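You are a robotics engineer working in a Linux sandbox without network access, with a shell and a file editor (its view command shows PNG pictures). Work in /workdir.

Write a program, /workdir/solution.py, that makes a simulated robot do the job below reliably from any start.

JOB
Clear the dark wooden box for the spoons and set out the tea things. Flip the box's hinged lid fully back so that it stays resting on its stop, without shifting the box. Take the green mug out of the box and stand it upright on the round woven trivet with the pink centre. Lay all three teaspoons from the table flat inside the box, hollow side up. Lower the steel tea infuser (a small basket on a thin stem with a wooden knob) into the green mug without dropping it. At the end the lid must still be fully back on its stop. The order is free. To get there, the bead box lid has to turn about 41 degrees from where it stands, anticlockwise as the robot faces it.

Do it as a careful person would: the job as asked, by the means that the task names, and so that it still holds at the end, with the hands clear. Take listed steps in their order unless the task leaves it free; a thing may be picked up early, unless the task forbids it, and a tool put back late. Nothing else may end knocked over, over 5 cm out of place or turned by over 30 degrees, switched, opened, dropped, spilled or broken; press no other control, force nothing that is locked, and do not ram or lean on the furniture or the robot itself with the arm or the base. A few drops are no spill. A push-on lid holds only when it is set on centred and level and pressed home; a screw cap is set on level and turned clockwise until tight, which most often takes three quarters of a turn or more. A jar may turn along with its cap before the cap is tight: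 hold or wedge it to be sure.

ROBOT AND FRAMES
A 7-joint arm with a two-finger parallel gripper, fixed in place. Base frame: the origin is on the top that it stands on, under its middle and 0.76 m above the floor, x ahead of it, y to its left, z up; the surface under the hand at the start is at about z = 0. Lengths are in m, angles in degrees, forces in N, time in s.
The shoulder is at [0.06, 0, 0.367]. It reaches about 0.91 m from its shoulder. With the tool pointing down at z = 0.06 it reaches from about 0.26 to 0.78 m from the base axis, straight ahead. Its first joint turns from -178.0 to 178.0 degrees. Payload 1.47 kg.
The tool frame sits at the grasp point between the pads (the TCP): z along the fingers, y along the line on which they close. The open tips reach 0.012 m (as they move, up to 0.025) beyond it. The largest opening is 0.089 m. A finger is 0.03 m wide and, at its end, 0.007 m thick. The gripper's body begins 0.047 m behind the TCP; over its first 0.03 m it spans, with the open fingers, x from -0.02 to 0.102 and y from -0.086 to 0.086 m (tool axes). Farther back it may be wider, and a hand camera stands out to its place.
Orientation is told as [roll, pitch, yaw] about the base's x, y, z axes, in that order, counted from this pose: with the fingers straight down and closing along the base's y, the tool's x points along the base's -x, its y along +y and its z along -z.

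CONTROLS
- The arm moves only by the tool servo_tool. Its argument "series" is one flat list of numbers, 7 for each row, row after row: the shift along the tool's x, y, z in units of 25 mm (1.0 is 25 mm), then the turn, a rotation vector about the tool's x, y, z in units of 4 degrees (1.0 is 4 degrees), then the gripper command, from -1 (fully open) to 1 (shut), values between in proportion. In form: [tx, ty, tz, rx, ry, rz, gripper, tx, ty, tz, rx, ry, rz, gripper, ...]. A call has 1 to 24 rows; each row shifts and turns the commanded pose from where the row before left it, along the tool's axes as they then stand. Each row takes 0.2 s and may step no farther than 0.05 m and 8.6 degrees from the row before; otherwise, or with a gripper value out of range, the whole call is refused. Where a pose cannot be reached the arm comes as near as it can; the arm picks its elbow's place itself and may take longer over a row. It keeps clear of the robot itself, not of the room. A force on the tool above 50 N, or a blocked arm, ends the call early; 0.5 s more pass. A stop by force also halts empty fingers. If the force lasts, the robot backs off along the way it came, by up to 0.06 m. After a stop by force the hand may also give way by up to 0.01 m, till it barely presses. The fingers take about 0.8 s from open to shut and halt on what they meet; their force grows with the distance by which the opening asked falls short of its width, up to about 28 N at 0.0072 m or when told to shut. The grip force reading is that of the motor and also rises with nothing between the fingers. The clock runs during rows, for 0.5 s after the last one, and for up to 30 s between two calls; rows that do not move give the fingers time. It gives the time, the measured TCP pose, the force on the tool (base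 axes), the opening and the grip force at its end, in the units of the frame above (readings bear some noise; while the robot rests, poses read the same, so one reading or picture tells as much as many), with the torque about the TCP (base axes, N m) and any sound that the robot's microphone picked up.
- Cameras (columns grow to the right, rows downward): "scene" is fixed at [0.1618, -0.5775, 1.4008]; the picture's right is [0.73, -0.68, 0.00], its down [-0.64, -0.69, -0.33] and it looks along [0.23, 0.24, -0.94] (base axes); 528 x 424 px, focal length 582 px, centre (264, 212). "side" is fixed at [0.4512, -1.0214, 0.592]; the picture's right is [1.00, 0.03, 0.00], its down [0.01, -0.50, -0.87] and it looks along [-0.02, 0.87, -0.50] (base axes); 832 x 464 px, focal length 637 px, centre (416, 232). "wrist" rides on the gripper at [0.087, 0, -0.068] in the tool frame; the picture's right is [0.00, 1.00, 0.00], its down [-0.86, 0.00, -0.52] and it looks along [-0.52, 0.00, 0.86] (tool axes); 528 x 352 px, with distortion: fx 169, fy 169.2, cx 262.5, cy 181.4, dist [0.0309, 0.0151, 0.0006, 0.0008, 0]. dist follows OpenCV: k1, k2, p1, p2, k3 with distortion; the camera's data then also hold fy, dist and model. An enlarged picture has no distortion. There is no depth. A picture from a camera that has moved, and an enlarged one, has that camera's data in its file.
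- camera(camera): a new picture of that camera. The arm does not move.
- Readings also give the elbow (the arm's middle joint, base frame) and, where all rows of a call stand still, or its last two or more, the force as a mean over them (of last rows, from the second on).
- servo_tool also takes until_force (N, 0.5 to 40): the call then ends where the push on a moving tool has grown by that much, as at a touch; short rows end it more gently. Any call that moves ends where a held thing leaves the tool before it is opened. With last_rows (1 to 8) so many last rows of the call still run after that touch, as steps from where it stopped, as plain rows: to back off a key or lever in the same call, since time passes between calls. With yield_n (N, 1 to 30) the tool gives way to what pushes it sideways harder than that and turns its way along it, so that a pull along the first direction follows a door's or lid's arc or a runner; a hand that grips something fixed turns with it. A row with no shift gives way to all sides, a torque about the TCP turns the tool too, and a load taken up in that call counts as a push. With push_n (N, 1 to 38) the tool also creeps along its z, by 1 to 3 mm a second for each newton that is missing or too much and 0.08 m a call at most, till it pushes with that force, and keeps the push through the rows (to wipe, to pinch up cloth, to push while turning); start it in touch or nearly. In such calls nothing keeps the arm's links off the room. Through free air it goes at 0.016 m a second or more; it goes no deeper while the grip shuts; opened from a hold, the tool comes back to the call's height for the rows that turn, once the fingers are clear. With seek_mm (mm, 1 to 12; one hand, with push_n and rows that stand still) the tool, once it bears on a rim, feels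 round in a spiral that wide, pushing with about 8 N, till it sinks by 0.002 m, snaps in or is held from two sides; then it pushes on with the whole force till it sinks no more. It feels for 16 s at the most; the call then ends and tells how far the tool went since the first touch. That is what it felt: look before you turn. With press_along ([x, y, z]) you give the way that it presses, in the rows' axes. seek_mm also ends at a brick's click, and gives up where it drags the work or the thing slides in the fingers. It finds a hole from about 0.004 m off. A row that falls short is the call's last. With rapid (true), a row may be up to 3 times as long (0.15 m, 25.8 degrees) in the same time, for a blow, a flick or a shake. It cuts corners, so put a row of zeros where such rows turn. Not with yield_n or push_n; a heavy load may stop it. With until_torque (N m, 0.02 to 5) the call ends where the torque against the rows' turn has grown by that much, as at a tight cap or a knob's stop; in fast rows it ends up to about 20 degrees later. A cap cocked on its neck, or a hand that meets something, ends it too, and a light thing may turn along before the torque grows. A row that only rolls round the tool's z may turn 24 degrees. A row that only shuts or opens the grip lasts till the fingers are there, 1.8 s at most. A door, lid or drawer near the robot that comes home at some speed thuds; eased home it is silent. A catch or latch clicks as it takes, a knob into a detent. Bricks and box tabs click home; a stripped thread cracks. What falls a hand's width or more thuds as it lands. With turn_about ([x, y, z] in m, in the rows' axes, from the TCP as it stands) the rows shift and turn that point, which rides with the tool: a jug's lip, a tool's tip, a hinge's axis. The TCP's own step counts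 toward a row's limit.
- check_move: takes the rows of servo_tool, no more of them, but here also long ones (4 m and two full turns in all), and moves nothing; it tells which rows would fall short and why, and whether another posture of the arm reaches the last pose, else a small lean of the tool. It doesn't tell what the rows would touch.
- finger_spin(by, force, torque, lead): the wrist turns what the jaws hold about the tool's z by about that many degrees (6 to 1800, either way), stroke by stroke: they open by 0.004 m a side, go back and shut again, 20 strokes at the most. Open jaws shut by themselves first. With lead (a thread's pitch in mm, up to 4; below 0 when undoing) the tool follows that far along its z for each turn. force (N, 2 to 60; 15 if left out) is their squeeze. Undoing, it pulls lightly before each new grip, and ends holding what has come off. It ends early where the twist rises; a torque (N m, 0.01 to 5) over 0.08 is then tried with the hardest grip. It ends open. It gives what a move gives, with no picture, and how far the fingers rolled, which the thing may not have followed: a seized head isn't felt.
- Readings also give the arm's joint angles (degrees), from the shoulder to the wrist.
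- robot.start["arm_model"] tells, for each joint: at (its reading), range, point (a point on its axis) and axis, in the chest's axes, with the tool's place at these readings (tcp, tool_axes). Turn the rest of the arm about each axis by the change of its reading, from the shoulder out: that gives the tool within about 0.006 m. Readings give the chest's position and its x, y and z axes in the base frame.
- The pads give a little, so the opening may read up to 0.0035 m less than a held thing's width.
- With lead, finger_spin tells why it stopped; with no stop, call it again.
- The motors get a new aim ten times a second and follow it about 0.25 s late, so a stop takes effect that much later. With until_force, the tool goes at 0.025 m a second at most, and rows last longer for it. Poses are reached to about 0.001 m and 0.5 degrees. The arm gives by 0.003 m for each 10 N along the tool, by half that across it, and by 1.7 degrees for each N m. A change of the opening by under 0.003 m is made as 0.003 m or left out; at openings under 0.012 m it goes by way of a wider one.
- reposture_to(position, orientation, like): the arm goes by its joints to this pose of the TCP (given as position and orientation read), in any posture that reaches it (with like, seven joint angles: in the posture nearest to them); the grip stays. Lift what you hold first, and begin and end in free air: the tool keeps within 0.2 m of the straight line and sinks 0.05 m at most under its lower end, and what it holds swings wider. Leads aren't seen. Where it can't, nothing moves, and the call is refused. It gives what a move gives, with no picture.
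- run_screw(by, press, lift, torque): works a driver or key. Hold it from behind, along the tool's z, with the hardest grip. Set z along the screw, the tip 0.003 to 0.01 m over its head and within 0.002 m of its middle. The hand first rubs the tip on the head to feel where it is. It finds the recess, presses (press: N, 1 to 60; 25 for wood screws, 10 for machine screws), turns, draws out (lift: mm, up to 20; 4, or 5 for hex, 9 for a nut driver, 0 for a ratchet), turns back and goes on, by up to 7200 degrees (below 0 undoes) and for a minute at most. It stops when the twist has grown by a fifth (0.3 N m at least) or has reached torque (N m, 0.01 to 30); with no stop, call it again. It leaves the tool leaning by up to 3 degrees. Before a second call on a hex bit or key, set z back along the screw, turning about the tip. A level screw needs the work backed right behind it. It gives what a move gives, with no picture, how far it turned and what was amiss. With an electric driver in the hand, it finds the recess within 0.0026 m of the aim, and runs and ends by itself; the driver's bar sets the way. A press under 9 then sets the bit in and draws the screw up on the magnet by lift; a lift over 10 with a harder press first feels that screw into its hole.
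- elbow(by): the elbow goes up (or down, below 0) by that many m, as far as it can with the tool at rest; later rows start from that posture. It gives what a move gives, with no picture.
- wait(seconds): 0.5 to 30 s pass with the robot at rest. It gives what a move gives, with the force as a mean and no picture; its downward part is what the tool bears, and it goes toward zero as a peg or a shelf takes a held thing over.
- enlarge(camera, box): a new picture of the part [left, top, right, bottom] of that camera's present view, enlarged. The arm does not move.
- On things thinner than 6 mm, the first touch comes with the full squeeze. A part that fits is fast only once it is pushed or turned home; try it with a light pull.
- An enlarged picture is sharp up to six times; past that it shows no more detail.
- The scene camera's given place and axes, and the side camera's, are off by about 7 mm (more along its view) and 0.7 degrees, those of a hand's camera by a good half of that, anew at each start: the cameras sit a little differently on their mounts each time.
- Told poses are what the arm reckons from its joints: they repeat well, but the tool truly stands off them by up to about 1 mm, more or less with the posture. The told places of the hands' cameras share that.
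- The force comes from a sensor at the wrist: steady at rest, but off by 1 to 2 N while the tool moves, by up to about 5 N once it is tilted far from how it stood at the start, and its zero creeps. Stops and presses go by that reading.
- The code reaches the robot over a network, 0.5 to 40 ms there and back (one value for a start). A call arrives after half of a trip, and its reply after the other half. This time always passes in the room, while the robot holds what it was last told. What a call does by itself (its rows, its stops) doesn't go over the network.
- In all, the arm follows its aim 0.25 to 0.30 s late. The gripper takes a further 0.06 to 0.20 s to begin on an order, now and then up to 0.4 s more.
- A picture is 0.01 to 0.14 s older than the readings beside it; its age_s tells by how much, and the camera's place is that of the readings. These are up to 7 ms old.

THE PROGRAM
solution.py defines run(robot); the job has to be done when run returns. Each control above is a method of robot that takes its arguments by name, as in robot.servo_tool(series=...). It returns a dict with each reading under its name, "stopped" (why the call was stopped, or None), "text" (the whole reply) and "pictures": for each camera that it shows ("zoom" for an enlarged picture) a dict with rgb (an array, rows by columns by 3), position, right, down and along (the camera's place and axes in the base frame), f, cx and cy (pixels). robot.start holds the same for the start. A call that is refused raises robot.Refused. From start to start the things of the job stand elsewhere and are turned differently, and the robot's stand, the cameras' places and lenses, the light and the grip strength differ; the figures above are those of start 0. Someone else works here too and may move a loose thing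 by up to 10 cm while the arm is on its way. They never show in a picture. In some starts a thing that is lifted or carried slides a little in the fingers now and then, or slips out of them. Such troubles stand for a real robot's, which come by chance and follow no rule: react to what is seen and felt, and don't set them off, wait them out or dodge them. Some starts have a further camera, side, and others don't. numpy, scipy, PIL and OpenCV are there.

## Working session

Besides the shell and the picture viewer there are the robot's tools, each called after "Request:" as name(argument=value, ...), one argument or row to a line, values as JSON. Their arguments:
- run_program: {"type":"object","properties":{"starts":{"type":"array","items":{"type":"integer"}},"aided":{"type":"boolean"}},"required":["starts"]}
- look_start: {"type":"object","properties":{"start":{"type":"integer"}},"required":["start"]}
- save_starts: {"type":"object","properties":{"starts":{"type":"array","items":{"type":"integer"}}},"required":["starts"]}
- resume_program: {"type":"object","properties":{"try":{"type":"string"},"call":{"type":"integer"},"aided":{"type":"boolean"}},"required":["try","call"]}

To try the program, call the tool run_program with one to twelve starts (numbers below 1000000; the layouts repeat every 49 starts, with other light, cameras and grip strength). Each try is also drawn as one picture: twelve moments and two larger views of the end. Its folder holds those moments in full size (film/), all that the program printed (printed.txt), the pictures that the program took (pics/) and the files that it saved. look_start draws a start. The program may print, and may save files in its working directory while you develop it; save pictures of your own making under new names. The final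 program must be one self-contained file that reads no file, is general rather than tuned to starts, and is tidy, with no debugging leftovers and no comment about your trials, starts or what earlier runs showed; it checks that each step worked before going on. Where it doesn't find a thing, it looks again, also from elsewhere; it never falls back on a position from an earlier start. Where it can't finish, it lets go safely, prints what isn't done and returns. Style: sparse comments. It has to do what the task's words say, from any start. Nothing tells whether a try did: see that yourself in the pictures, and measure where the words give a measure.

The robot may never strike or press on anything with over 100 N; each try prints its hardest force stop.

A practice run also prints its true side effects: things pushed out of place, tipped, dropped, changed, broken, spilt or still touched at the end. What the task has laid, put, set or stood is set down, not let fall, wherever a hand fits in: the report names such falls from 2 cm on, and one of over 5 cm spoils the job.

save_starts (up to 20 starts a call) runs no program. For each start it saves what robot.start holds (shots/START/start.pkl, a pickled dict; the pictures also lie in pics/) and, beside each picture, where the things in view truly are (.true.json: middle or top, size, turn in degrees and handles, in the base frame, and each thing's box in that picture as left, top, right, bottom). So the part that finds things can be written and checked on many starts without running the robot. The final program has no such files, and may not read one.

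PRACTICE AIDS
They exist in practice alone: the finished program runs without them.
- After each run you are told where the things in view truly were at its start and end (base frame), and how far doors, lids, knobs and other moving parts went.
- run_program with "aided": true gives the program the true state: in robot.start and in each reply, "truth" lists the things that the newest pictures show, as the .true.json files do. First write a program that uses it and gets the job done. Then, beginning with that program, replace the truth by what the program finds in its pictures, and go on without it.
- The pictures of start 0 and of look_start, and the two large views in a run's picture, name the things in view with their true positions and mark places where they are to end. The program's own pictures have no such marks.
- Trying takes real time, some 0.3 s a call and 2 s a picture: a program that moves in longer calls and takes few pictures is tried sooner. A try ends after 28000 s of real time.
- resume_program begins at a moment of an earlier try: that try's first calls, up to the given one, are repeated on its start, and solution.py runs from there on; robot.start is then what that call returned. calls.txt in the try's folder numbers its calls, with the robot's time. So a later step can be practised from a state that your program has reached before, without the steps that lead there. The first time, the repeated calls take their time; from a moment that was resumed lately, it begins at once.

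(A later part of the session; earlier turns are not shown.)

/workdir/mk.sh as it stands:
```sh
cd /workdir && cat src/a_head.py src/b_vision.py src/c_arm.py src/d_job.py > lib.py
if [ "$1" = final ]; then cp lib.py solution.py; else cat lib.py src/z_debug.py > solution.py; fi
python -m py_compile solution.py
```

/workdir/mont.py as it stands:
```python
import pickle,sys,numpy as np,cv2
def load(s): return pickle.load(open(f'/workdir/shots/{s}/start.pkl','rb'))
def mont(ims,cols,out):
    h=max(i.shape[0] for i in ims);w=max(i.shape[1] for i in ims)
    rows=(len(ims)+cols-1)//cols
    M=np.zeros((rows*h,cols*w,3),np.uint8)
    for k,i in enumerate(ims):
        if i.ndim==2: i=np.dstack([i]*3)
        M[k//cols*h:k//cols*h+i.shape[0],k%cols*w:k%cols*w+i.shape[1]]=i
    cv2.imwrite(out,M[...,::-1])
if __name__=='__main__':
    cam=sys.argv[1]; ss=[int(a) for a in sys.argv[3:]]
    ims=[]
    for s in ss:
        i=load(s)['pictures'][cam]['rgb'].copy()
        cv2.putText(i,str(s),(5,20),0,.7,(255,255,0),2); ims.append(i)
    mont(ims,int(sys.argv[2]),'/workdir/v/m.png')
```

View /workdir/runs/028_start250/film.png

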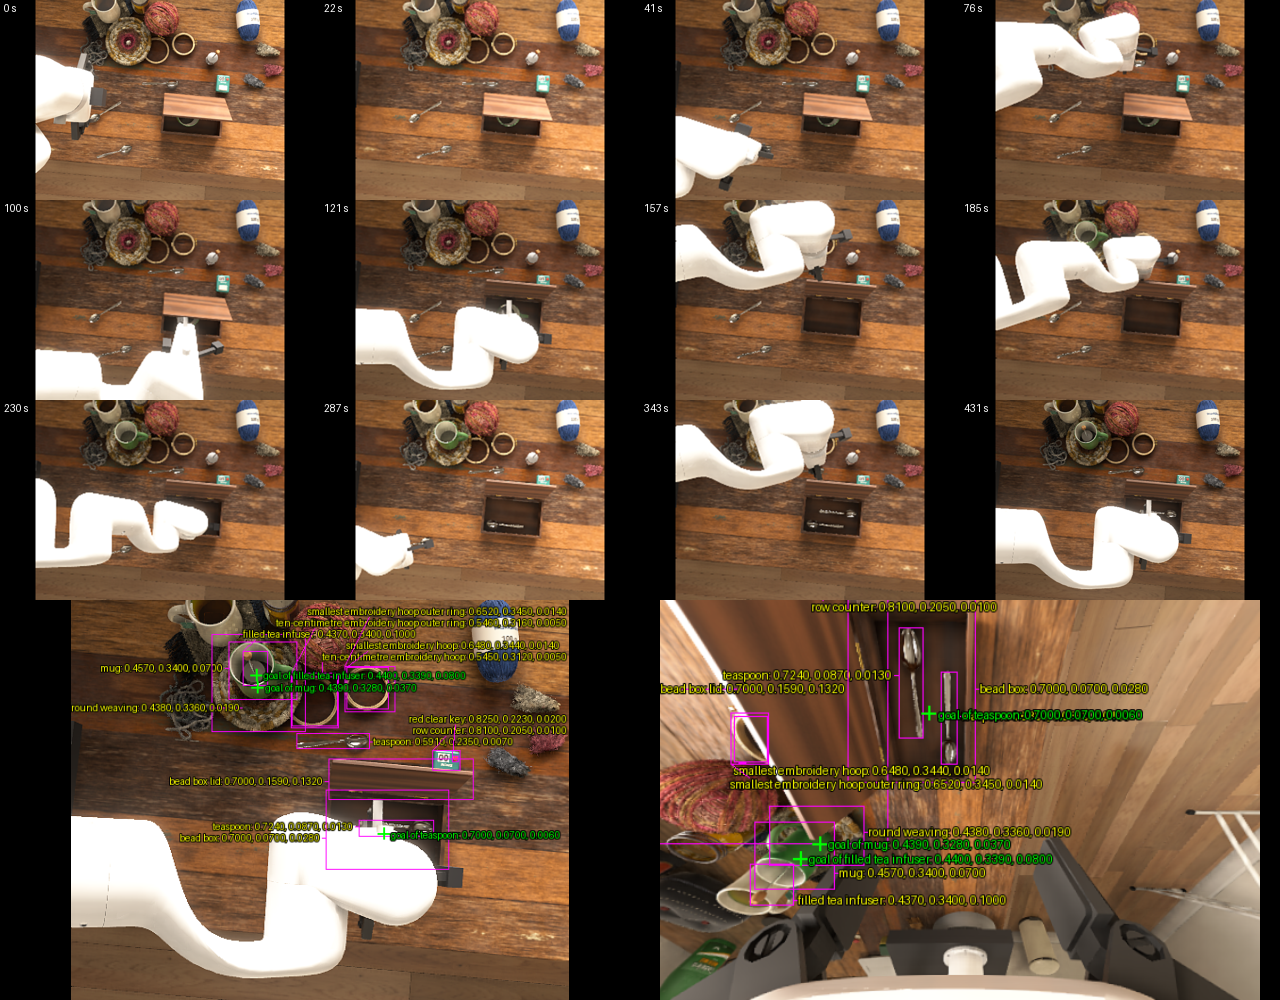

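```bash
cd /workdir && ls runs/028_start250 runs/028_start250/pics | head -30; ls runs/028_start250/pics | wc -l; ls runs/028_start250/pics/*.png | xargs -n1 basename | tr '\n' ' '; cat runs/028_start250/pics/$(ls runs/028_start250/pics | grep zoom.json | head -1); cat endv.py; awk '{printf "%s:%s:%s ", $1,$2,substr($4,1,3)}' runs/028_start250/calls.txt
```

```text
runs/028_start250:
calls.txt
film
film.png
pics
printed.txt
solution.py

runs/028_start250/pics:
000_scene.json
000_scene.png
000_side.json
000_side.png
000_wrist.json
000_wrist.png
003_zoom.json
003_zoom.png
007_zoom.json
007_zoom.png
011_zoom.json
011_zoom.png
014_zoom.json
014_zoom.png
018_zoom.json
018_zoom.png
021_zoom.json
021_zoom.png
025_zoom.json
025_zoom.png
028_zoom.json
102
000_scene.png 000_side.png 000_wrist.png 003_zoom.png 007_zoom.png 011_zoom.png 014_zoom.png 018_zoom.png 021_zoom.png 025_zoom.png 028_zoom.png 032_zoom.png 035_zoom.png 039_zoom.png 043_zoom.png 047_zoom.png 052_zoom.png 073_zoom.png 077_zoom.png 081_zoom.png 092_zoom.png 095_zoom.png 099_zoom.png 101_zoom.png 110_zoom.png 120_zoom.png 124_zoom.png 131_zoom.png 138_zoom.png 154_zoom.png 159_zoom.png 168_zoom.png 180_zoom.png 184_zoom.png 188_zoom.png 202_zoom.png 215_zoom.png 220_zoom.png 229_zoom.png 241_zoom.png 244_zoom.png 250_zoom.png 257_zoom.png 263_zoom.png 270_zoom.png 285_zoom.png 288_zoom.png 292_zoom.png 300_zoom.png 311_zoom.png 314_zoom.png {"position": [0.3464, 0.3423, 0.3678], "right": [0.7669, -0.6418, 0.0038], "down": [-0.551, -0.6555, 0.5165], "along": [-0.3289, -0.3982, -0.8563], "f": 265.5, "cx": 262.5, "cy": 271.8, "age_s": 0.03}import sys,glob,cv2,os
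from PIL import Image
import numpy as np
from mont import mont
ims=[]
for d in sorted(glob.glob(f'runs/{sys.argv[1]}_*')):
    fs=sorted(glob.glob(d+'/pics/*_zoom.png'),key=lambda f:int(os.path.basename(f).split('_')[0]))
    a=np.array(Image.open(fs[-1]).convert('RGB'))[:300,150:360]; b=np.array(Image.open(fs[-2]).convert('RGB'))[40:340,170:370]
    i=np.concatenate([(255*(a/255)**.8).astype(np.uint8),b],1).copy(); cv2.putText(i,d[5:],(3,14),0,.5,(255,255,0),1); ims.append(i)
mont(ims,4,'/workdir/v/m.png')
1:3.5:rep 2:4.2:ser 3:4.2:enl 4:6.4:rep 5:8.0:ser 6:8.0:enl 7:10.2:rep 8:11.7:ser 9:11.8:enl 10:13.9:rep 11:15.5:ser 12:15.5:enl 13:16.8:rep 14:17.6:ser 15:17.6:enl 16:19.1:rep 17:19.9:ser 18:19.9:enl 19:21.2:rep 20:22.0:ser 21:22.0:enl 22:24.1:rep 23:25.7:ser 24:25.7:enl 25:27.0:rep 26:27.7:ser 27:27.8:enl 28:29.0:rep 29:29.8:ser 30:29.8:enl 31:36.0:rep 32:36.7:ser 33:36.7:enl 34:41.4:rep 35:42.2:ser 36:42.2:enl 37:58.4:rep 38:59.1:ser 39:59.1:enl 40:59.8:che 41:61.4:ser 42:63.6:ser 43:63.6:enl 44:67.2:ser 45:68.6:ser 46:70.0:ser 47:71.5:ser 48:72.8:ser 49:74.8:ser 50:76.0:ser 51:79.4:ser 52:82.3:ser 53:83.5:ser 54:85.3:ser 55:85.3:che 56:87.7:ser 57:89.4:ser 58:90.5:rep 59:91.3:ser 60:91.3:enl 61:93.8:rep 62:95.4:ser 63:95.4:enl 64:97.5:ser 65:99.5:ser 66:99.5:enl 67:102.7:ser 68:108.0:ser 69:109.8:ser 70:109.8:che 71:111.0:ser 72:112.6:ser 73:113.7:rep 74:114.4:ser 75:114.4:enl 76:117.2:rep 77:118.8:ser 78:118.8:enl 79:121.0:rep 80:122.6:ser 81:122.6:enl 82:126.2:ser 83:126.2:enl 84:129.8:ser 85:131.0:ser 86:132.9:ser 87:134.5:ser 88:140.4:ser 89:143.0:ser 90:143.0:enl 91:145.2:ser 92:147.3:ser 93:148.7:ser 94:150.7:ser 95:150.7:che 96:152.3:ser 97:154.7:rep 98:155.5:ser 99:155.5:enl 100:156.7:rep 101:157.4:ser 102:157.4:enl 103:157.9:che 104:159.7:ser 105:164.9:ser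 106:165.7:rep 107:166.4:ser 108:166.4:enl 109:166.9:che 110:168.7:ser 111:174.0:ser 112:174.8:rep 113:175.6:ser 114:175.6:enl 115:176.1:che 116:177.8:ser 117:184.5:ser 118:185.5:ser 119:188.2:ser 120:189.5:ser 121:189.5:che 122:195.3:ser 123:195.3:che 124:197.4:ser 125:199.0:ser 126:201.3:rep 127:202.1:ser 128:202.1:enl 129:202.6:che 130:204.2:ser 131:206.4:ser 132:206.4:enl 133:210.0:ser 134:211.4:ser 135:212.7:ser 136:214.1:ser 137:215.4:ser 138:217.4:ser 139:222.5:ser 140:222.5:enl 141:223.5:ser 142:226.7:ser 143:229.8:ser 144:230.9:ser 145:233.7:ser 146:233.7:che 147:235.7:ser 148:237.5:ser 149:238.4:rep 150:239.2:ser 151:239.2:enl 152:242.3:rep 153:243.0:ser 154:243.0:enl 155:243.6:che 156:245.1:ser 157:247.3:ser 158:247.4:enl 159:251.0:ser 160:252.1:ser 161:253.5:ser 162:254.7:ser 163:255.9:ser 164:257.5:ser 165:259.0:ser 166:259.1:che 167:261.6:ser 168:263.4:ser 169:264.9:rep 170:265.6:ser 171:265.6:enl 172:266.2:che 173:267.9:ser 174:270.6:ser 175:271.6:ser 176:274.3:ser 177:275.7:ser 178:275.7:che 179:278.3:ser 180:280.1:ser 181:281.6:rep 182:282.3:ser 183:282.3:enl 184:282.9:che 185:284.4:ser 186:286.7:ser 187:286.7:enl 188:290.3:ser 189:291.4:ser 190:292.8:ser 191:294.1:ser 192:295.4:ser 193:297.4:ser 194:303.8:ser 195:303.8:enl 196:304.9:ser 197:308.0:ser 198:311.8:ser 199:312.9:ser 200:315.7:ser 201:315.7:che 202:317.9:ser 203:319.7:ser 204:321.0:rep 205:321.8:ser 206:321.8:enl 207:324.1:rep 208:324.9:ser 209:324.9:enl 210:325.4:che 211:327.2:ser 212:333.1:ser 213:333.9:rep 214:334.7:ser 215:334.7:enl 216:335.2:che 217:337.2:ser 218:342.8:ser 219:343.6:rep 220:344.4:ser 221:344.4:enl 222:344.9:che 223:346.7:ser 224:352.6:ser 225:353.4:rep 226:354.2:ser 227:354.2:enl 228:354.8:che 229:356.7:ser 230:362.8:ser 231:363.6:rep 232:364.4:ser 233:364.4:enl 234:364.9:che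 235:366.7:ser 236:373.9:ser 237:374.8:ser 238:377.4:ser 239:378.8:ser 240:378.8:che 241:384.6:ser 242:384.6:che 243:386.8:ser 244:388.3:ser 245:390.6:rep 246:391.3:ser 247:391.3:enl 248:393.4:rep 249:394.2:ser 250:394.2:enl 251:394.4:che 252:395.7:ser 253:397.6:ser 254:397.6:enl 255:400.8:ser 256:402.1:ser 257:403.5:ser 258:404.5:ser 259:410.1:ser 260:411.3:ser 261:411.3:enl 262:412.8:ser 263:417.3:ser 264:419.9:ser 265:421.3:ser 266:423.1:ser 267:423.1:che 268:424.3:ser 269:425.9:ser 270:428.2:rep 271:429.0:ser 272:429.0:enl 273:430.5:rep 274:431.3:ser 275:431.3:enl 
```

```bash
cd /workdir && sh mk.sh; for s in 278 259 290 265; do echo; echo $s; awk '$4!="servo_tool"{printf "%s:%d:%s ", $1,$2,substr($4,1,3)}' runs/028_start$s/calls.txt | sed 's/[0-9]*:[0-9]*:rep //g; s/[0-9]*:[0-9]*:che //g'; done
```

```text
278
3:4:enl 6:8:enl 9:10:enl 12:13:enl 15:15:enl 18:17:enl 21:21:enl 24:23:enl 27:25:enl 30:28:enl 33:37:enl 36:42:enl 39:59:enl 43:62:enl 59:92:enl 62:97:enl 66:103:enl 83:131:enl 86:133:enl 98:149:enl 102:154:enl 119:181:enl 122:183:enl 134:199:enl 138:203:enl 155:231:enl 158:233:enl 170:250:enl 174:254:enl 191:281:enl 194:283:enl 206:300:enl 210:304:enl 227:331:enl 230:334:enl 233:338:enl 242:354:enl 245:357:enl 248:359:enl 250:363:enl 257:382:enl 266:396:enl 269:398:enl 273:403:enl 282:427:enl 293:444:enl 296:448:enl 300:452:enl 308:470:enl 319:487:enl 322:491:enl 326:495:enl 334:512:enl 345:530:enl 348:534:enl 351:538:enl 355:541:enl 361:554:enl 372:570:enl 375:574:enl 
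259
3:4:enl 6:8:enl 9:10:enl 12:12:enl 15:14:enl 18:17:enl 21:19:enl 24:22:enl 27:24:enl 30:26:enl 33:35:enl 36:40:enl 39:55:enl 42:60:enl 51:75:enl 54:78:enl 57:81:enl 59:85:enl 66:99:enl 75:112:enl 78:115:enl 82:119:enl 95:139:enl 107:155:enl 111:159:enl 119:173:enl 130:189:enl 133:194:enl 137:200:enl 145:217:enl 156:234:enl 159:238:enl 163:242:enl 182:279:enl 194:295:enl 198:299:enl 206:315:enl 217:332:enl 220:338:enl 223:340:enl 227:344:enl 234:357:enl 245:376:enl 248:379:enl 
290
3:4:enl 6:6:enl 9:9:enl 12:12:enl 15:16:enl 18:18:enl 21:22:enl 24:24:enl 27:26:enl 30:30:enl 33:37:enl 36:42:enl 39:58:enl 42:63:enl 51:80:enl 54:85:enl 57:88:enl 59:92:enl 66:109:enl 75:122:enl 78:126:enl 82:131:enl 90:146:enl 101:163:enl 104:168:enl 108:173:enl 117:193:enl 128:210:enl 131:214:enl 135:219:enl 141:229:elb 148:243:elb 155:252:enl 167:269:enl 171:274:enl 177:284:elb 181:295:enl 192:312:enl 195:317:enl 198:320:enl 202:323:enl 208:336:enl 219:352:enl 222:354:enl 
265
3:4:enl 6:6:enl 9:8:enl 12:12:enl 15:16:enl 18:18:enl 21:21:enl 24:24:enl 27:27:enl 30:30:enl 33:38:enl 36:44:enl 39:60:enl 42:65:enl 51:80:enl 54:84:enl 57:88:enl 59:92:enl 66:110:enl 75:123:enl 78:128:enl 82:133:enl 95:152:enl 99:156:enl 108:175:enl 119:194:enl 122:197:enl 126:203:enl 134:218:enl 145:237:enl 148:240:enl 152:245:enl 160:262:enl 171:279:enl 174:283:enl 177:287:enl 181:290:enl 188:306:enl 199:323:enl 202:326:enl 
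```

Request:
run_program(
  starts=[250,278,259,290],
  aided=true,
)

```text
start 250: the program ran to its end; ended at 352 s after 221 calls; force stops 0; side effects: none; picture: runs/029_start250/film.png
truly, at the start (base frame, m): bead box lid middle [0.7, 0.105, 0.124], turned to 58.6 degrees (shut 0.0, open 100.0); mug middle [0.698, 0.075, 0.054], turned 0.0 degrees; round weaving middle [0.437, 0.336, 0.021], turned 0.0 degrees; teaspoon middle [0.374, 0.06, 0.007], turned -143.0 degrees; teaspoon middle [0.423, -0.089, 0.007], turned 21.0 degrees; teaspoon middle [0.572, 0.186, 0.007], turned 5.0 degrees; filled tea infuser middle [0.758, 0.295, 0.07], turned -101.0 degrees
truly, at the end (base frame, m): bead box lid middle [0.7, 0.159, 0.132], turned to 100.0 degrees (shut 0.0, open 100.0); mug middle [0.456, 0.341, 0.07], turned 1.0 degrees; round weaving middle [0.437, 0.336, 0.019], turned 0.0 degrees; teaspoon middle [0.681, 0.086, 0.013], turned 179.0 degrees; bead box top [0.7, 0.07, 0.006], turned 0.0 degrees; teaspoon middle [0.68, 0.06, 0.013], turned 0.0 degrees; teaspoon middle [0.722, 0.036, 0.013], turned 0.0 degrees; filled tea infuser middle [0.435, 0.342, 0.099], turned -141.0 degrees; bead box middle [0.7, 0.07, 0.028], turned 0.0 degrees; count key middle [0.81, 0.189, 0.02], slid to -0.0 (shut 0.0, open 0.003); row counter middle [0.81, 0.205, 0.01], turned 0.0 degrees; red clear key middle [0.825, 0.223, 0.02], slid to -0.0 (shut 0.0, open 0.003); ten-centimetre embroidery hoop middle [0.545, 0.312, 0.005], turned 159.0 degrees; ten-centimetre embroidery hoop outer ring middle [0.546, 0.316, 0.005], turned 159.0 degrees; smallest embroidery hoop middle [0.648, 0.344, 0.014], turned 100.0 degrees; smallest embroidery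 hoop outer ring middle [0.652, 0.345, 0.014], turned 100.0 degrees
truly, parts that move: bead box lid turns from 0 (shut) to 100 (open) degrees: 58.6 at the start, 58.6 to 100 on the way, 100 at the end; tea bag tag turns from -35 (shut) to 35 (open) degrees: 1.2 at the start, -0.3 to 1.2 on the way, -0.3 at the end; count key slides from 0 (shut) to 3 (open) mm: -0 at the start, -0 to -0 on the way, -0 at the end; smallest embroidery hoop screw turns from 0 (shut) to 360 (open) degrees: 0 at the start, 0 to 0 on the way, 0 at the end; ten-centimetre embroidery hoop screw turns from 0 (shut) to 360 (open) degrees: 0 at the start, 0 to 0 on the way, 0 at the end; red clear key slides from 0 (shut) to 3 (open) mm: -0 at the start, -0 to -0 on the way, -0 at the end
All done.
clock 351.6 real 647 cpu 41

start 278: the program ran to its end; ended at 577 s after 375 calls; force stops 0; side effects: none; picture: runs/029_start278/film.png
truly, at the start (base frame, m): bead box lid middle [0.7, 0.105, 0.124], turned to 58.6 degrees (shut 0.0, open 100.0); mug middle [0.698, 0.075, 0.054], turned 0.0 degrees; round weaving middle [0.437, 0.336, 0.021], turned 0.0 degrees; teaspoon middle [0.403, 0.109, 0.007], turned -123.0 degrees; bead box top [0.7, 0.07, 0.006], turned 0.0 degrees; teaspoon middle [0.393, -0.072, 0.007], turned 134.0 degrees; teaspoon middle [0.59, 0.174, 0.007], turned 6.0 degrees; filled tea infuser middle [0.699, 0.209, 0.07], turned -91.0 degrees
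truly, at the end (base frame, m): bead box lid middle [0.7, 0.159, 0.132], turned to 100.0 degrees (shut 0.0, open 100.0); mug middle [0.458, 0.342, 0.07], turned 0.0 degrees; round weaving middle [0.437, 0.337, 0.019], turned 0.0 degrees; teaspoon middle [0.72, 0.063, 0.013], turned -180.0 degrees; bead box top [0.7, 0.07, 0.006], turned 0.0 degrees; teaspoon middle [0.681, 0.088, 0.013], turned -180.0 degrees; teaspoon middle [0.724, 0.037, 0.013], turned -1.0 degrees; filled tea infuser middle [0.439, 0.344, 0.1], turned -67.0 degrees; bead box middle [0.7, 0.07, 0.028], turned 0.0 degrees; count key middle [0.81, 0.189, 0.02], slid to -0.0 (shut 0.0, open 0.003); row counter middle [0.81, 0.205, 0.01], turned 0.0 degrees; ten-centimetre embroidery hoop middle [0.545, 0.312, 0.005], turned 159.0 degrees; ten-centimetre embroidery hoop outer ring middle [0.546, 0.316, 0.005], turned 159.0 degrees; smallest embroidery hoop middle [0.648, 0.344, 0.014], turned 100.0 degrees; smallest embroidery hoop outer ring middle [0.652, 0.345, 0.014], turned 100.0 degrees; plain bamboo ring middle [0.646, 0.346, 0.005], turned 0.0 degrees
truly, parts that move: bead box lid turns from 0 (shut) to 100 (open) degrees: 58.6 at the start, 58.6 to 100 on the way, 100 at the end; tea bag tag turns from -35 (shut) to 35 (open) degrees: 1.2 at the start, -0.9 to 1.2 on the way, -0.8 at the end; count key slides from 0 (shut) to 3 (open) mm: -0 at the start, -0 to -0 on the way, -0 at the end; smallest embroidery hoop screw turns from 0 (shut) to 360 (open) degrees: 0 at the start, 0 to 0 on the way, 0 at the end; ten-centimetre embroidery hoop screw turns from 0 (shut) to 360 (open) degrees: 0 at the start, 0 to 0 on the way, 0 at the end; red clear key slides from 0 (shut) to 3 (open) mm: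 -0 at the start, -0 to -0 on the way, -0 at the end
All done.
clock 576.8 real 1152 cpu 47

start 259: the program ran to its end; ended at 340 s after 220 calls; force stops 0; side effects: none; picture: runs/029_start259/film.png
truly, at the start (base frame, m): bead box lid middle [0.569, -0.421, 0.124], turned to 58.6 degrees (shut 0.0, open 100.0); mug middle [0.547, -0.44, 0.054], turned -45.0 degrees; round weaving middle [0.547, -0.071, 0.021], turned -45.0 degrees; teaspoon middle [0.449, -0.546, 0.007], turned 127.0 degrees; teaspoon middle [0.193, -0.131, 0.007], turned -21.0 degrees; teaspoon middle [0.284, -0.194, 0.007], turned 53.0 degrees; filled tea infuser middle [0.826, -0.244, 0.07], turned -94.0 degrees
truly, at the end (base frame, m): bead box lid middle [0.608, -0.382, 0.132], turned to 100.0 degrees (shut 0.0, open 100.0); mug middle [0.567, -0.078, 0.07], turned -44.0 degrees; round weaving middle [0.548, -0.072, 0.019], turned -46.0 degrees; teaspoon middle [0.505, -0.452, 0.013], turned 135.0 degrees; bead box top [0.545, -0.445, 0.006], turned -45.0 degrees; teaspoon middle [0.557, -0.468, 0.013], turned -45.0 degrees; teaspoon middle [0.542, -0.417, 0.013], turned 135.0 degrees; filled tea infuser middle [0.552, -0.063, 0.099], turned -144.0 degrees; bead box middle [0.545, -0.445, 0.028], turned -45.0 degrees; count key middle [0.707, -0.439, 0.02], slid to -0.0 (shut 0.0, open 0.003); row counter middle [0.718, -0.428, 0.01], turned -45.0 degrees; ten-centimetre embroidery hoop middle [0.606, -0.165, 0.005], turned 114.0 degrees; ten-centimetre embroidery hoop outer ring middle [0.61, -0.163, 0.005], turned 114.0 degrees; smallest embroidery hoop middle [0.702, -0.214, 0.014], turned 55.0 degrees; smallest embroidery hoop outer ring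 middle [0.705, -0.217, 0.014], turned 55.0 degrees; plain bamboo ring middle [0.702, -0.211, 0.005], turned -45.0 degrees
truly, parts that move: bead box lid turns from 0 (shut) to 100 (open) degrees: 58.6 at the start, 58.6 to 100 on the way, 100 at the end; warmer power key slides from 0 (shut) to 2 (open) mm: -0 at the start, -0 to -0 on the way, -0 at the end; tea bag tag turns from -35 (shut) to 35 (open) degrees: 1.2 at the start, -0.4 to 1.2 on the way, 0.1 at the end; smallest embroidery hoop screw turns from 0 (shut) to 360 (open) degrees: 0 at the start, 0 to 0 on the way, 0 at the end; ten-centimetre embroidery hoop screw turns from 0 (shut) to 360 (open) degrees: 0 at the start, 0 to 0 on the way, 0 at the end; pattern book cover turns from 0 (shut) to 175 (open) degrees: -0 at the start, -0 to -0 on the way, -0 at the end; small spray bottle trigger turns from 0 (shut) to 20 (open) degrees: -0 at the start, -0 to -0 on the way, -0 at the end; count key slides from 0 (shut) to 3 (open) mm: -0 at the start, -0 to -0 on the way, -0 at the end
lay spoon 3 in the box: the arm fell short of its aim
All done.
clock 340.4 real 1850 cpu 32

start 290: the program ran to its end; ended at 293 s after 185 calls; force stops 0; side effects: none; picture: runs/029_start290/film.png
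truly, at the start (base frame, m): bead box lid middle [0.7, 0.105, 0.124], turned to 58.6 degrees (shut 0.0, open 100.0); mug middle [0.698, 0.075, 0.054], turned 0.0 degrees; round weaving middle [0.437, 0.336, 0.021], turned 0.0 degrees; teaspoon middle [0.47, -0.078, 0.007], turned -21.0 degrees; bead box top [0.7, 0.07, 0.006], turned 0.0 degrees; teaspoon middle [0.231, 0.114, 0.007], turned -19.0 degrees; teaspoon middle [0.452, 0.175, 0.007], turned 29.0 degrees; filled tea infuser middle [0.692, 0.25, 0.07], turned 69.0 degrees; tea bag tag middle [0.302, 0.418, 0.063], turned to 1.2 degrees (shut -35.0, open 35.0); cream mug middle [0.332, 0.444, 0.061], turned 0.0 degrees; coral yarn ball middle [0.558, 0.422, 0.056], turned 0.0 degrees; amber jar candle middle [0.471, 0.484, 0.044], turned -11.0 degrees; fringed mug rug middle [0.354, 0.431, 0.005], turned 41.0 degrees; short speckled yarn middle [0.323, 0.284, 0.005]; long speckled yarn middle [0.311, 0.286, 0.006]; charcoal yarn middle [0.309, 0.277, 0.004]
truly, at the end (base frame, m): bead box lid middle [0.7, 0.159, 0.132], turned to 100.0 degrees (shut 0.0, open 100.0); mug middle [0.458, 0.343, 0.07], turned 0.0 degrees; round weaving middle [0.438, 0.337, 0.019], turned -1.0 degrees; teaspoon middle [0.724, 0.036, 0.013], turned 0.0 degrees; bead box top [0.7, 0.07, 0.006], turned 0.0 degrees; teaspoon middle [0.68, 0.061, 0.013], turned -1.0 degrees; teaspoon middle [0.723, 0.087, 0.013], turned -1.0 degrees; filled tea infuser middle [0.439, 0.342, 0.099], turned 89.0 degrees; bead box middle [0.7, 0.07, 0.028], turned 0.0 degrees; count key middle [0.81, 0.189, 0.02], slid to -0.0 (shut 0.0, open 0.003); row counter middle [0.81, 0.205, 0.01], turned 0.0 degrees; red clear key middle [0.825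, 0.223, 0.02], slid to -0.0 (shut 0.0, open 0.003); ten-centimetre embroidery hoop middle [0.545, 0.312, 0.005], turned 159.0 degrees; ten-centimetre embroidery hoop outer ring middle [0.546, 0.316, 0.005], turned 159.0 degrees; smallest embroidery hoop middle [0.648, 0.344, 0.014], turned 100.0 degrees; smallest embroidery hoop outer ring middle [0.652, 0.345, 0.014], turned 100.0 degrees
truly, parts that move: bead box lid turns from 0 (shut) to 100 (open) degrees: 58.6 at the start, 58.6 to 100 on the way, 100 at the end; tea bag tag turns from -35 (shut) to 35 (open) degrees: 1.2 at the start, 0.1 to 1.2 on the way, 0.1 at the end; count key slides from 0 (shut) to 3 (open) mm: -0 at the start, -0 to -0 on the way, -0 at the end; smallest embroidery hoop screw turns from 0 (shut) to 360 (open) degrees: 0 at the start, 0 to 0 on the way, 0 at the end; ten-centimetre embroidery hoop screw turns from 0 (shut) to 360 (open) degrees: 0 at the start, 0 to 0 on the way, 0 at the end; red clear key slides from 0 (shut) to 3 (open) mm: -0 at the start, -0 to -0 on the way, -0 at the end
All done.
clock 293.4 real 1477 cpu 28
```

```bash
cd /workdir && echo 250; grep -n "> \|!!\|T teaspoon\|= move\|find_spoons" runs/029_start250/log.txt | cut -c1-200 | sed -n '8,48p'; echo 278;  grep -n "> \|!!\|T teaspoon" runs/029_start278/log.txt | cut -c1-140 | sed -n '1,60p'
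```

```text
250
63:  39.9 #36   = find_spoons [[[0.4229, -0.0899, 22.6818] 0.792] [[0.2218, -0.0768, -149.6901] 0.341] [[0.0402, -0.0905, -162.6818] 0.264] [[0.3587, 0.035, -129.8636] 0.221] [[0.0464, -0.2207, -25.69
64:  39.9 #36   = find_spoons [[[0.0849, -0.5163, 7.1281] 0.189] [[0.732, -0.3137, -173.0165] 0.167] [[0.2698, -0.8836, -90.4463] 0.125] [[0.2909, -0.4196, -173.3182] 0.098] [[0.3618, -0.5227, -5.1818
65:  39.9 #36   = find_spoons [[[0.8949, -0.2022, -160.8099] 0.271] [[0.8404, -0.0779, 156.5] 0.260] [[0.9181, -0.1579, -4.3017] 0.260] [[0.3749, -0.4378, -174.6818] 0.061]]
66:  39.9 #36   = find_spoons [[[0.6639, 0.1944, -174.0537] 0.449] [[0.5111, -0.0754, 178.6818] 0.366] [[0.9109, 0.1924, 30.3719] 0.363] [[0.8573, 0.2235, 6.3719] 0.320] [[0.8446, 0.2403, -167.3636] 0
67:  39.9 #36   = find_spoons [[[0.5708, 0.1837, 2.0] 0.723] [[0.465, 0.4269, 128.1901] 0.460] [[0.8526, 0.1748, 168.8636] 0.399] [[0.8574, 0.2382, 3.5] 0.397] [[0.4912, 0.5466, -157.6901] 0.361]]
68:  39.9 #36   = find_spoons [[[0.5703, 0.1846, 0.562] 0.664] [[0.7024, 0.304, 2.6818] 0.424] [[0.7861, 0.2398, 90.0] 0.344] [[0.8802, 0.4341, -71.6818] 0.330] [[0.4235, 0.4696, 109.938] 0.324]]
69:  39.9 #36   = find_spoons [[[0.3721, 0.0579, -141.6901] 1.026] [[0.4215, -0.0908, 18.5083] 0.973] [[0.5687, 0.1827, 2.3099] 0.746] [[0.388, 0.2309, 17.0083] 0.346] [[0.551, 0.2625, 24.438] 0.286]]
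70:  39.9 #36   = find_spoons [[[0.4213, -0.0906, 21.1818] 1.014] [[0.3725, 0.0586, -143.5] 0.953] [[0.5579, 0.1794, 4.3636] 0.460] [[0.3886, 0.2366, 181.3099] 0.416]]
84:  39.9 #36 > move_spoon
88:  53.9 #39   = find_spoons [[[0.5706, 0.1851, 4.3182] 0.692] [[0.4698, 0.2421, 174.3099] 0.425] [[0.3965, 0.2864, 128.562] 0.366] [[0.5015, 0.2972, -111.3099] 0.366] [[0.4352, 0.2756, 32.6364] 0.35
90:  53.9 #40 > pick
100:  69.8 #49 > park_spoon
102:  71.2 #50 > set_down
112:  86.6 #60   T teaspoon (0.591, 0.236, 0.007) 10.0 0  [0.0, 0.014]
114:  86.6 #60   = find_spoons [[[0.5905, 0.2342, 7.1901] 0.826] [[0.4653, 0.238, 167.5] 0.434] [[0.4861, 0.3352, 95.062] 0.343] [[0.4345, 0.2805, 37.1818] 0.335] [[0.4294, 0.2771, 158.3719] 0.331]]
116:  86.6 #60 > open_lid
179: 109.9 #75 > move_mug
208: 116.4 #81 > pick
221: 137.1 #90 > set_down
234: 149.9 #99 > move_spoon
238: 151.8 #102   = find_spoons [[[0.5884, 0.2348, 10.0] 0.881] [[0.475, 0.2415, 176.8719] 0.420] [[0.4974, 0.3003, -109.3182] 0.327] [[0.6091, 0.3417, 64.5] 0.327]]
239: 151.8 #102 > level_spoon
253: 176.1 #114   = find_spoons [[[0.5905, 0.2355, 10.062] 0.860] [[0.4658, 0.2371, 167.8099] 0.416] [[0.486, 0.3334, -81.3802] 0.329] [[0.5827, 0.2802, 38.5083] 0.226]]
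255: 176.1 #115 > pick
265: 192.5 #124 > lay_in_box
268: 204.9 #127   T teaspoon (0.722, 0.04, 0.096) 0.0 1  [0.088, 0.104]
277: 205.9 #128 > set_down
287: 222.9 #138   T teaspoon (0.722, 0.036, 0.013) 0.0 0  [0.006, 0.02]
309: 222.9 #138   = find_spoons [[[0.7228, 0.0335, -2.3099] 0.754] [[0.7111, 0.1546, -174.3719] 0.547] [[0.6098, 0.1564, -177.6281] 0.423] [[0.7302, 0.1212, 1.0083] 0.316] [[0.7566, -0.0652, 2.0] 0.31
311: 222.9 #138 > move_spoon
315: 226.7 #141   = find_spoons [[[0.3718, 0.0579, -143.1281] 1.025] [[0.4215, -0.0904, 20.1901] 0.949] [[0.3914, 0.2348, 0.5] 0.400] [[0.2281, -0.0942, -176.6901] 0.325] [[0.2638, 0.072, 175.8719] 0.
317: 226.7 #142 > pick
327: 242.0 #151 > lay_in_box
329: 247.0 #153   T teaspoon (0.68, 0.08, 0.096) 180.0 5  [0.087, 0.104]
338: 247.9 #154 > set_down
348: 264.0 #164   T teaspoon (0.681, 0.086, 0.013) 179.0 0  [0.006, 0.02]
370: 264.0 #164   = find_spoons [[[0.6762, 0.0844, 180.0083] 0.850] [[0.7228, 0.0335, -2.6198] 0.733] [[0.6905, 0.154, -6.6818] 0.444] [[0.7554, -0.0645, 1.6901] 0.314]]
372: 264.0 #164 > move_spoon
376: 267.7 #167   = find_spoons [[[0.4206, -0.0911, 21.6281] 1.055] [[0.5068, 0.0765, 170.3719] 0.351] [[0.2985, 0.0628, -1.3099] 0.284] [[0.4458, 0.1187, -5.5165] 0.208] [[0.4305, -0.1352, -24.6281] 
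378: 267.7 #168 > pick
388: 282.6 #177 > lay_in_box
278
6:   4.4 #3   T teaspoon (0.403, 0.109, 0.007) -123.0 0  [0.0, 0.014]
8:   4.4 #3   T teaspoon (0.393, -0.072, 0.007) 134.0 0  [0.0, 0.014]
9:   4.4 #3   T teaspoon (0.59, 0.174, 0.007) 6.0 0  [0.0, 0.014]
89:  47.5 #36 > park_infuser
95:  61.5 #40 > pick
105:  82.1 #49 > set_down
118:  94.8 #59 > move_spoon
124: 100.0 #63 > pick
134: 116.3 #72 > park_spoon
136: 117.6 #73 > set_down
146: 133.4 #83   T teaspoon (0.572, 0.228, 0.007) 9.0 0  [0.0, 0.014]
150: 133.4 #83 > move_spoon
155: 135.6 #86 > level_spoon
168: 151.8 #98   T teaspoon (0.572, 0.228, 0.007) 9.0 5  [-0.001, 0.015]
172: 151.8 #99 > pick
182: 167.1 #108 > park_spoon
184: 167.9 #109 > set_down
194: 183.2 #119   T teaspoon (0.573, 0.228, 0.007) 8.0 0  [0.0, 0.014]
198: 183.2 #119 > move_spoon
203: 185.4 #122 > level_spoon
216: 201.8 #134   T teaspoon (0.573, 0.228, 0.007) 8.0 5  [-0.001, 0.015]
220: 201.8 #135 > pick
230: 217.1 #144 > park_spoon
232: 218.0 #145 > set_down
242: 233.9 #155   T teaspoon (0.574, 0.229, 0.007) 8.0 0  [0.0, 0.014]
246: 233.9 #155 > move_spoon
251: 236.0 #158 > level_spoon
264: 252.2 #170   T teaspoon (0.574, 0.229, 0.007) 8.0 5  [-0.001, 0.015]
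268: 252.2 #171 > pick
278: 267.8 #180 > park_spoon
280: 268.7 #181 > set_down
290: 283.7 #191   T teaspoon (0.573, 0.229, 0.007) 7.0 0  [0.0, 0.014]
294: 283.7 #191 > move_spoon
299: 285.9 #194 > level_spoon
312: 301.8 #206   T teaspoon (0.573, 0.228, 0.007) 7.0 5  [-0.001, 0.015]
316: 301.8 #207 > pick
326: 317.3 #216 > park_spoon
328: 318.2 #217 > set_down
338: 333.5 #227   T teaspoon (0.573, 0.228, 0.007) 6.0 0  [0.0, 0.014]
342: 333.5 #227 > open_lid
405: 357.6 #242 > move_mug
434: 364.4 #248 > pick
447: 386.9 #257 > set_down
460: 400.1 #266 > move_spoon
465: 402.2 #269 > level_spoon
468: 402.2 #270 > pick
478: 419.5 #279 > lay_in_box
481: 432.8 #282   T teaspoon (0.709, 0.042, 0.094) -1.0 3  [0.085, 0.102]
490: 433.7 #283 > set_down
500: 449.8 #293   T teaspoon (0.725, 0.037, 0.013) -1.0 0  [0.006, 0.02]
524: 449.8 #293 > move_spoon
530: 453.7 #297 > pick
540: 469.1 #306 > lay_in_box
542: 475.3 #308   T teaspoon (0.684, 0.081, 0.096) 180.0 2  [0.087, 0.104]
551: 476.3 #309 > set_down
561: 492.6 #319   T teaspoon (0.681, 0.088, 0.013) -180.0 0  [0.006, 0.02]
562: 492.6 #319   T teaspoon (0.724, 0.037, 0.013) -1.0 0  [0.006, 0.02]
586: 492.6 #319 > move_spoon
592: 496.2 #323 > pick
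602: 512.0 #332 > lay_in_box
```

```bash
cd /workdir && n=$(grep -n '!!' runs/029_start259/log.txt | head -1 | cut -d: -f1); sed -n "$((n-22)),$((n+40))p" runs/029_start259/log.txt | sed 's/stopped in.*//; s/ F \[.*gap/ gap/' | cut -c1-200
```

```text
 196.3 #128   = fit_lid 100.500
 196.3 #128   = find_spoons [[[0.5386, -0.4144, 135.7562] 0.709] [[0.5015, -0.4476, 139.8099] 0.690] [[0.6138, -0.3906, 136.8099] 0.492] [[0.4266, -0.3041, -49.3182] 0.285] [[0.4443, -0.2775, -44.8719
 196.3 #128   laid ['[-0.022, 0.017, -180.0]', '[-0.022, -0.033, -180.0]']
 196.3 #128 > move_spoon
 199.7 #129   . reposture_to 0  [0.253, -0.1888, 0.3006] [0.1, 0.2, 135.7] gap 0.0888 q [-43.1, -40.3, -1.1, 155.7, -0.9, 64.4, 0.8]    22.3s
 200.5 #130   . servo_tool 1  [0.2519, -0.1897, 0.2989] [-0.3, -0.2, 135.1] gap 0.0888 q [-43.3, -39.8, -1.5, 155.6, -0.8, 64.4, 0.8]    5.2s
 200.5 #131   look 28
 200.5 #131   = find_spoons [[[0.1931, -0.1303, -20.5] 0.860] [[0.1043, -0.0346, 80.0537] 0.368] [[0.215, -0.1142, 135.6736] 0.288] [[0.3666, -0.005, -48.1281] 0.275] [[0.1001, -0.2348, 134.3099] 0.26
 200.5 #132   . check_move every row is in reach
 200.5 #132 > pick
 202.6 #133   . servo_tool 2  [0.2524, -0.1893, 0.2992] [0.0, -0.2, 135.4] gap 0.0301 q [-43.1, -39.9, -1.3, 155.6, -0.9, 64.4, 0.8]    10.6s
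 204.8 #134   . servo_tool 8  [0.2091, -0.1362, 0.1084] [-0.2, -10.0, 159.5] gap 0.0301 q [-38.2, -13.0, -2.9, 174.3, -8.4, 28.4, -12.8]    15.1s
 204.8 #135   look 29
 208.5 #136   . servo_tool 15 4 [0.1973, -0.1324, 0.035] [-0.2, -10.0, 159.4] gap 0.0301 q [-37.5, 13.8, -11.0, 172.1, -29.6, 3.8, 1.9]    25.2s
 209.6 #137   . servo_tool 3 4 [0.1959, -0.1307, 0.0288] [0.3, -9.9, 159.3] gap 0.0301 q [-33.0, 16.3, -15.1, 171.9, -31.0, 1.1, 3.9]    8.2s
 211.0 #138   . servo_tool 2  [0.1959, -0.1306, 0.0288] [0.3, -9.9, 159.8] gap 0.0131 q [-32.6, 16.4, -15.4, 171.9, -31.3, 1.1, 3.7]    9.3s
 212.3 #139   . servo_tool 8 2 [0.196, -0.1308, 0.0277] [0.3, -9.9, 159.6] gap 0.0131 q [-32.5, 16.9, -15.5, 171.8, -31.2, 0.7, 3.9] 
 213.7 #140   . servo_tool 2  [0.196, -0.1308, 0.0276] [0.3, -9.9, 159.6] gap 0.0067 q [-32.5, 16.9, -15.5, 171.8, -31.2, 0.6, 3.9]    11.5s
 215.7 #141   . servo_tool 7  [0.2088, -0.1367, 0.1085] [-0.1, -10.3, 159.2] gap 0.0067 q [-40.1, -12.8, -0.8, 174.2, -7.6, 28.5, -13.1]    14.0s
 215.7 #141 > lay_in_box
 222.1 #142   . servo_tool 24  [0.5561, -0.4662, 0.1146] [-0.3, -9.8, 135.9] gap 0.0067 q [-43.1, 76.3, -0.9, 28.7, 1.3, 84.7, 0.5]    47.8s
 222.1 #142   . EXTRA {'out of reach, approached as far as the arm can': 'row 23 (row 23: the arm is stretched; short by 0.007 m and 0.0 degrees)'}
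 222.1 #142 !! the arm fell short of its aim
 222.1 #142 > recover
 223.3 #143   . servo_tool 3  [0.5559, -0.4665, 0.145] [-0.3, -9.8, 135.9] gap 0.0067 q [-43.1, 76.5, -1.4, 23.6, 1.8, 89.7, 0.4]    8.8s
 227.7 #144   . servo_tool 19  [0.2598, -0.3465, 0.0878] [-0.1, -9.8, 119.1] gap 0.0067 q [-51.6, 21.0, -8.1, 134.3, 5.8, 34.8, -3.5]    32.8s
 227.7 #144 > set_down
 230.5 #145   . servo_tool 11 3 [0.2606, -0.3465, 0.0373] [-0.1, -9.8, 119.2] gap 0.0067 q [-54.3, 29.5, -5.0, 132.9, 6.3, 27.6, -3.9]    20.9s
 233.0 #146   . servo_tool 15 3 [0.2604, -0.3465, 0.0276] [-0.1, -9.8, 119.2] gap 0.0067 q [-54.5, 31.3, -4.8, 132.4, 6.7, 26.4, -4.1] 
 234.4 #147   . servo_tool 2  [0.2604, -0.3465, 0.0275] [-0.1, -9.8, 119.2] gap 0.0269 q [-54.5, 31.3, -4.8, 132.4, 6.7, 26.4, -4.1]    9.3s
 236.0 #148   . servo_tool 5  [0.2652, -0.3555, 0.0868] [-0.1, -9.7, 119.2] gap 0.0269 q [-53.1, 22.4, -6.6, 132.1, 5.0, 35.4, -2.9]    10.9s
 236.0 #148 > move_spoon
 236.0 #149   . check_move every row is in reach
 238.4 #150   . servo_tool 9  [0.2634, -0.3562, 0.3007] [-0.2, -0.1, 119.0] gap 0.0269 q [-50.8, -9.6, -9.2, 131.7, -1.6, 57.8, 2.1]    16.8s
 240.0 #151   . servo_tool 2  [0.2636, -0.356, 0.3002] [-0.2, -0.1, 119.0] gap 0.0888 q [-50.8, -9.5, -9.2, 131.7, -1.6, 57.8, 2.1]    11.0s
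 240.8 #152   . reposture_to 0  [0.2602, -0.3465, 0.3] [-0.1, -0.1, 120.0] gap 0.0888 q [-57.9, -11.4, -2.0, 133.7, -0.3, 57.7, 0.2]    7.3s
 241.6 #153   . servo_tool 1  [0.2604, -0.3464, 0.2999] [0.1, 0.3, 120.0] gap 0.0888 q [-57.8, -11.7, -2.0, 134.1, -0.6, 57.3, 0.6]    5.5s
 241.6 #154   T teaspoon (0.259, -0.344, 0.007) -62.0 3  [-0.001, 0.015]
 241.6 #154   look 30
 241.6 #154   = find_spoons [[[0.2586, -0.343, -62.0] 0.937] [[0.4213, -0.3204, -41.3182] 0.239] [[0.3423, -0.2322, -34.0] 0.217] [[0.0901, -0.2898, 135.6818] 0.178] [[0.2138, -0.4107, -42.6901] 0.172
 241.6 #154 > level_spoon
 241.6 #155   . check_move every row is in reach
 243.7 #156   . servo_tool 2  [0.2603, -0.3463, 0.2999] [0.2, 0.3, 120.0] gap 0.0208 q [-57.8, -11.7, -2.0, 134.1, -0.7, 57.3, 0.6]    11.3s
 246.3 #157   . servo_tool 10  [0.2814, -0.3835, 0.0598] [-0.3, -0.2, 118.1] gap 0.0208 q [-58.7, 27.1, -1.1, 133.4, 2.3, 19.7, 0.1]    18.7s
 247.2 #158   . servo_tool 2  [0.2799, -0.3853, 0.0447] [0.1, 0.2, 118.1] gap 0.0208 q [-58.5, 29.8, -1.4, 132.9, 2.2, 17.1, 0.1]    8.1s
 249.9 #159   . servo_tool 15 1.5 [0.281, -0.3844, 0.0363] [0.0, 0.1, 118.1] gap 0.0208 q [-58.4, 31.3, -1.3, 132.5, 2.3, 16.1, 0.1] 
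 251.2 #160   . servo_tool 4  [0.2808, -0.3851, 0.0594] [0.2, -0.3, 117.6] gap 0.0208 q [-57.8, 27.3, -2.0, 133.0, 2.2, 20.0, 0.7]    7.7s
 251.2 #160   = level_spoon True
 251.2 #161   . check_move every row is in reach
 253.9 #162   . servo_tool 10  [0.28, -0.3843, 0.3002] [0.1, 0.0, 117.6] gap 0.0208 q [-55.1, -3.3, -5.0, 125.3, -0.4, 58.0, 2.6]    19.3s
 255.4 #163   . servo_tool 2  [0.28, -0.3844, 0.3001] [0.1, 0.0, 117.6] gap 0.0888 q [-55.1, -3.3, -4.9, 125.3, -0.4, 58.0, 2.6]    12.6s
 256.4 #164   . reposture_to 0  [0.2585, -0.3428, 0.2999] [0.1, 0.2, 120.1] gap 0.0888 q [-54.6, -12.4, -5.0, 134.7, -1.4, 57.5, 1.1]    7.8s
 257.1 #165   . servo_tool 1  [0.2587, -0.3431, 0.3] [0.1, 0.0, 120.0] gap 0.0888 q [-54.7, -12.2, -5.0, 134.5, -1.3, 57.7, 1.2]    5.6s
 257.1 #166   T teaspoon (0.259, -0.344, 0.007) -62.0 5  [-0.001, 0.015]
 257.1 #166   look 31
 257.1 #166   = find_spoons [[[0.2588, -0.3424, -62.6818] 0.941] [[0.4275, -0.2797, 152.438] 0.235] [[0.4175, -0.3175, -44.1901] 0.206] [[0.0864, -0.2855, 136.1281] 0.182] [[0.2064, -0.4114, -46.6901]
 257.1 #167   . check_move every row is in reach
 257.1 #167 > pick
 259.2 #168   . servo_tool 2  [0.2587, -0.3428, 0.2999] [-0.2, -0.3, 120.0] gap 0.0296 q [-54.6, -12.0, -5.1, 134.3, -1.1, 58.0, 0.9]    11.2s
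 261.4 #169   . servo_tool 8  [0.2587, -0.3436, 0.1071] [0.0, 0.2, 117.2] gap 0.0296 q [-58.2, 13.0, -1.6, 144.5, 0.8, 22.3, 2.3]    16.5s
 261.4 #170   look 32
 265.1 #171   . servo_tool 15 4 [0.2584, -0.3424, 0.0343] [0.0, 0.2, 117.3] gap 0.0296 q [-58.5, 27.2, -0.9, 142.4, 2.1, 10.2, 1.3]    27.6s
 266.4 #172   . servo_tool 4 4 [0.2582, -0.3415, 0.0265] [0.1, -0.2, 117.5] gap 0.0296 q [-58.5, 28.7, -0.9, 141.8, 2.1, 9.7, 1.1]    10.8s
```

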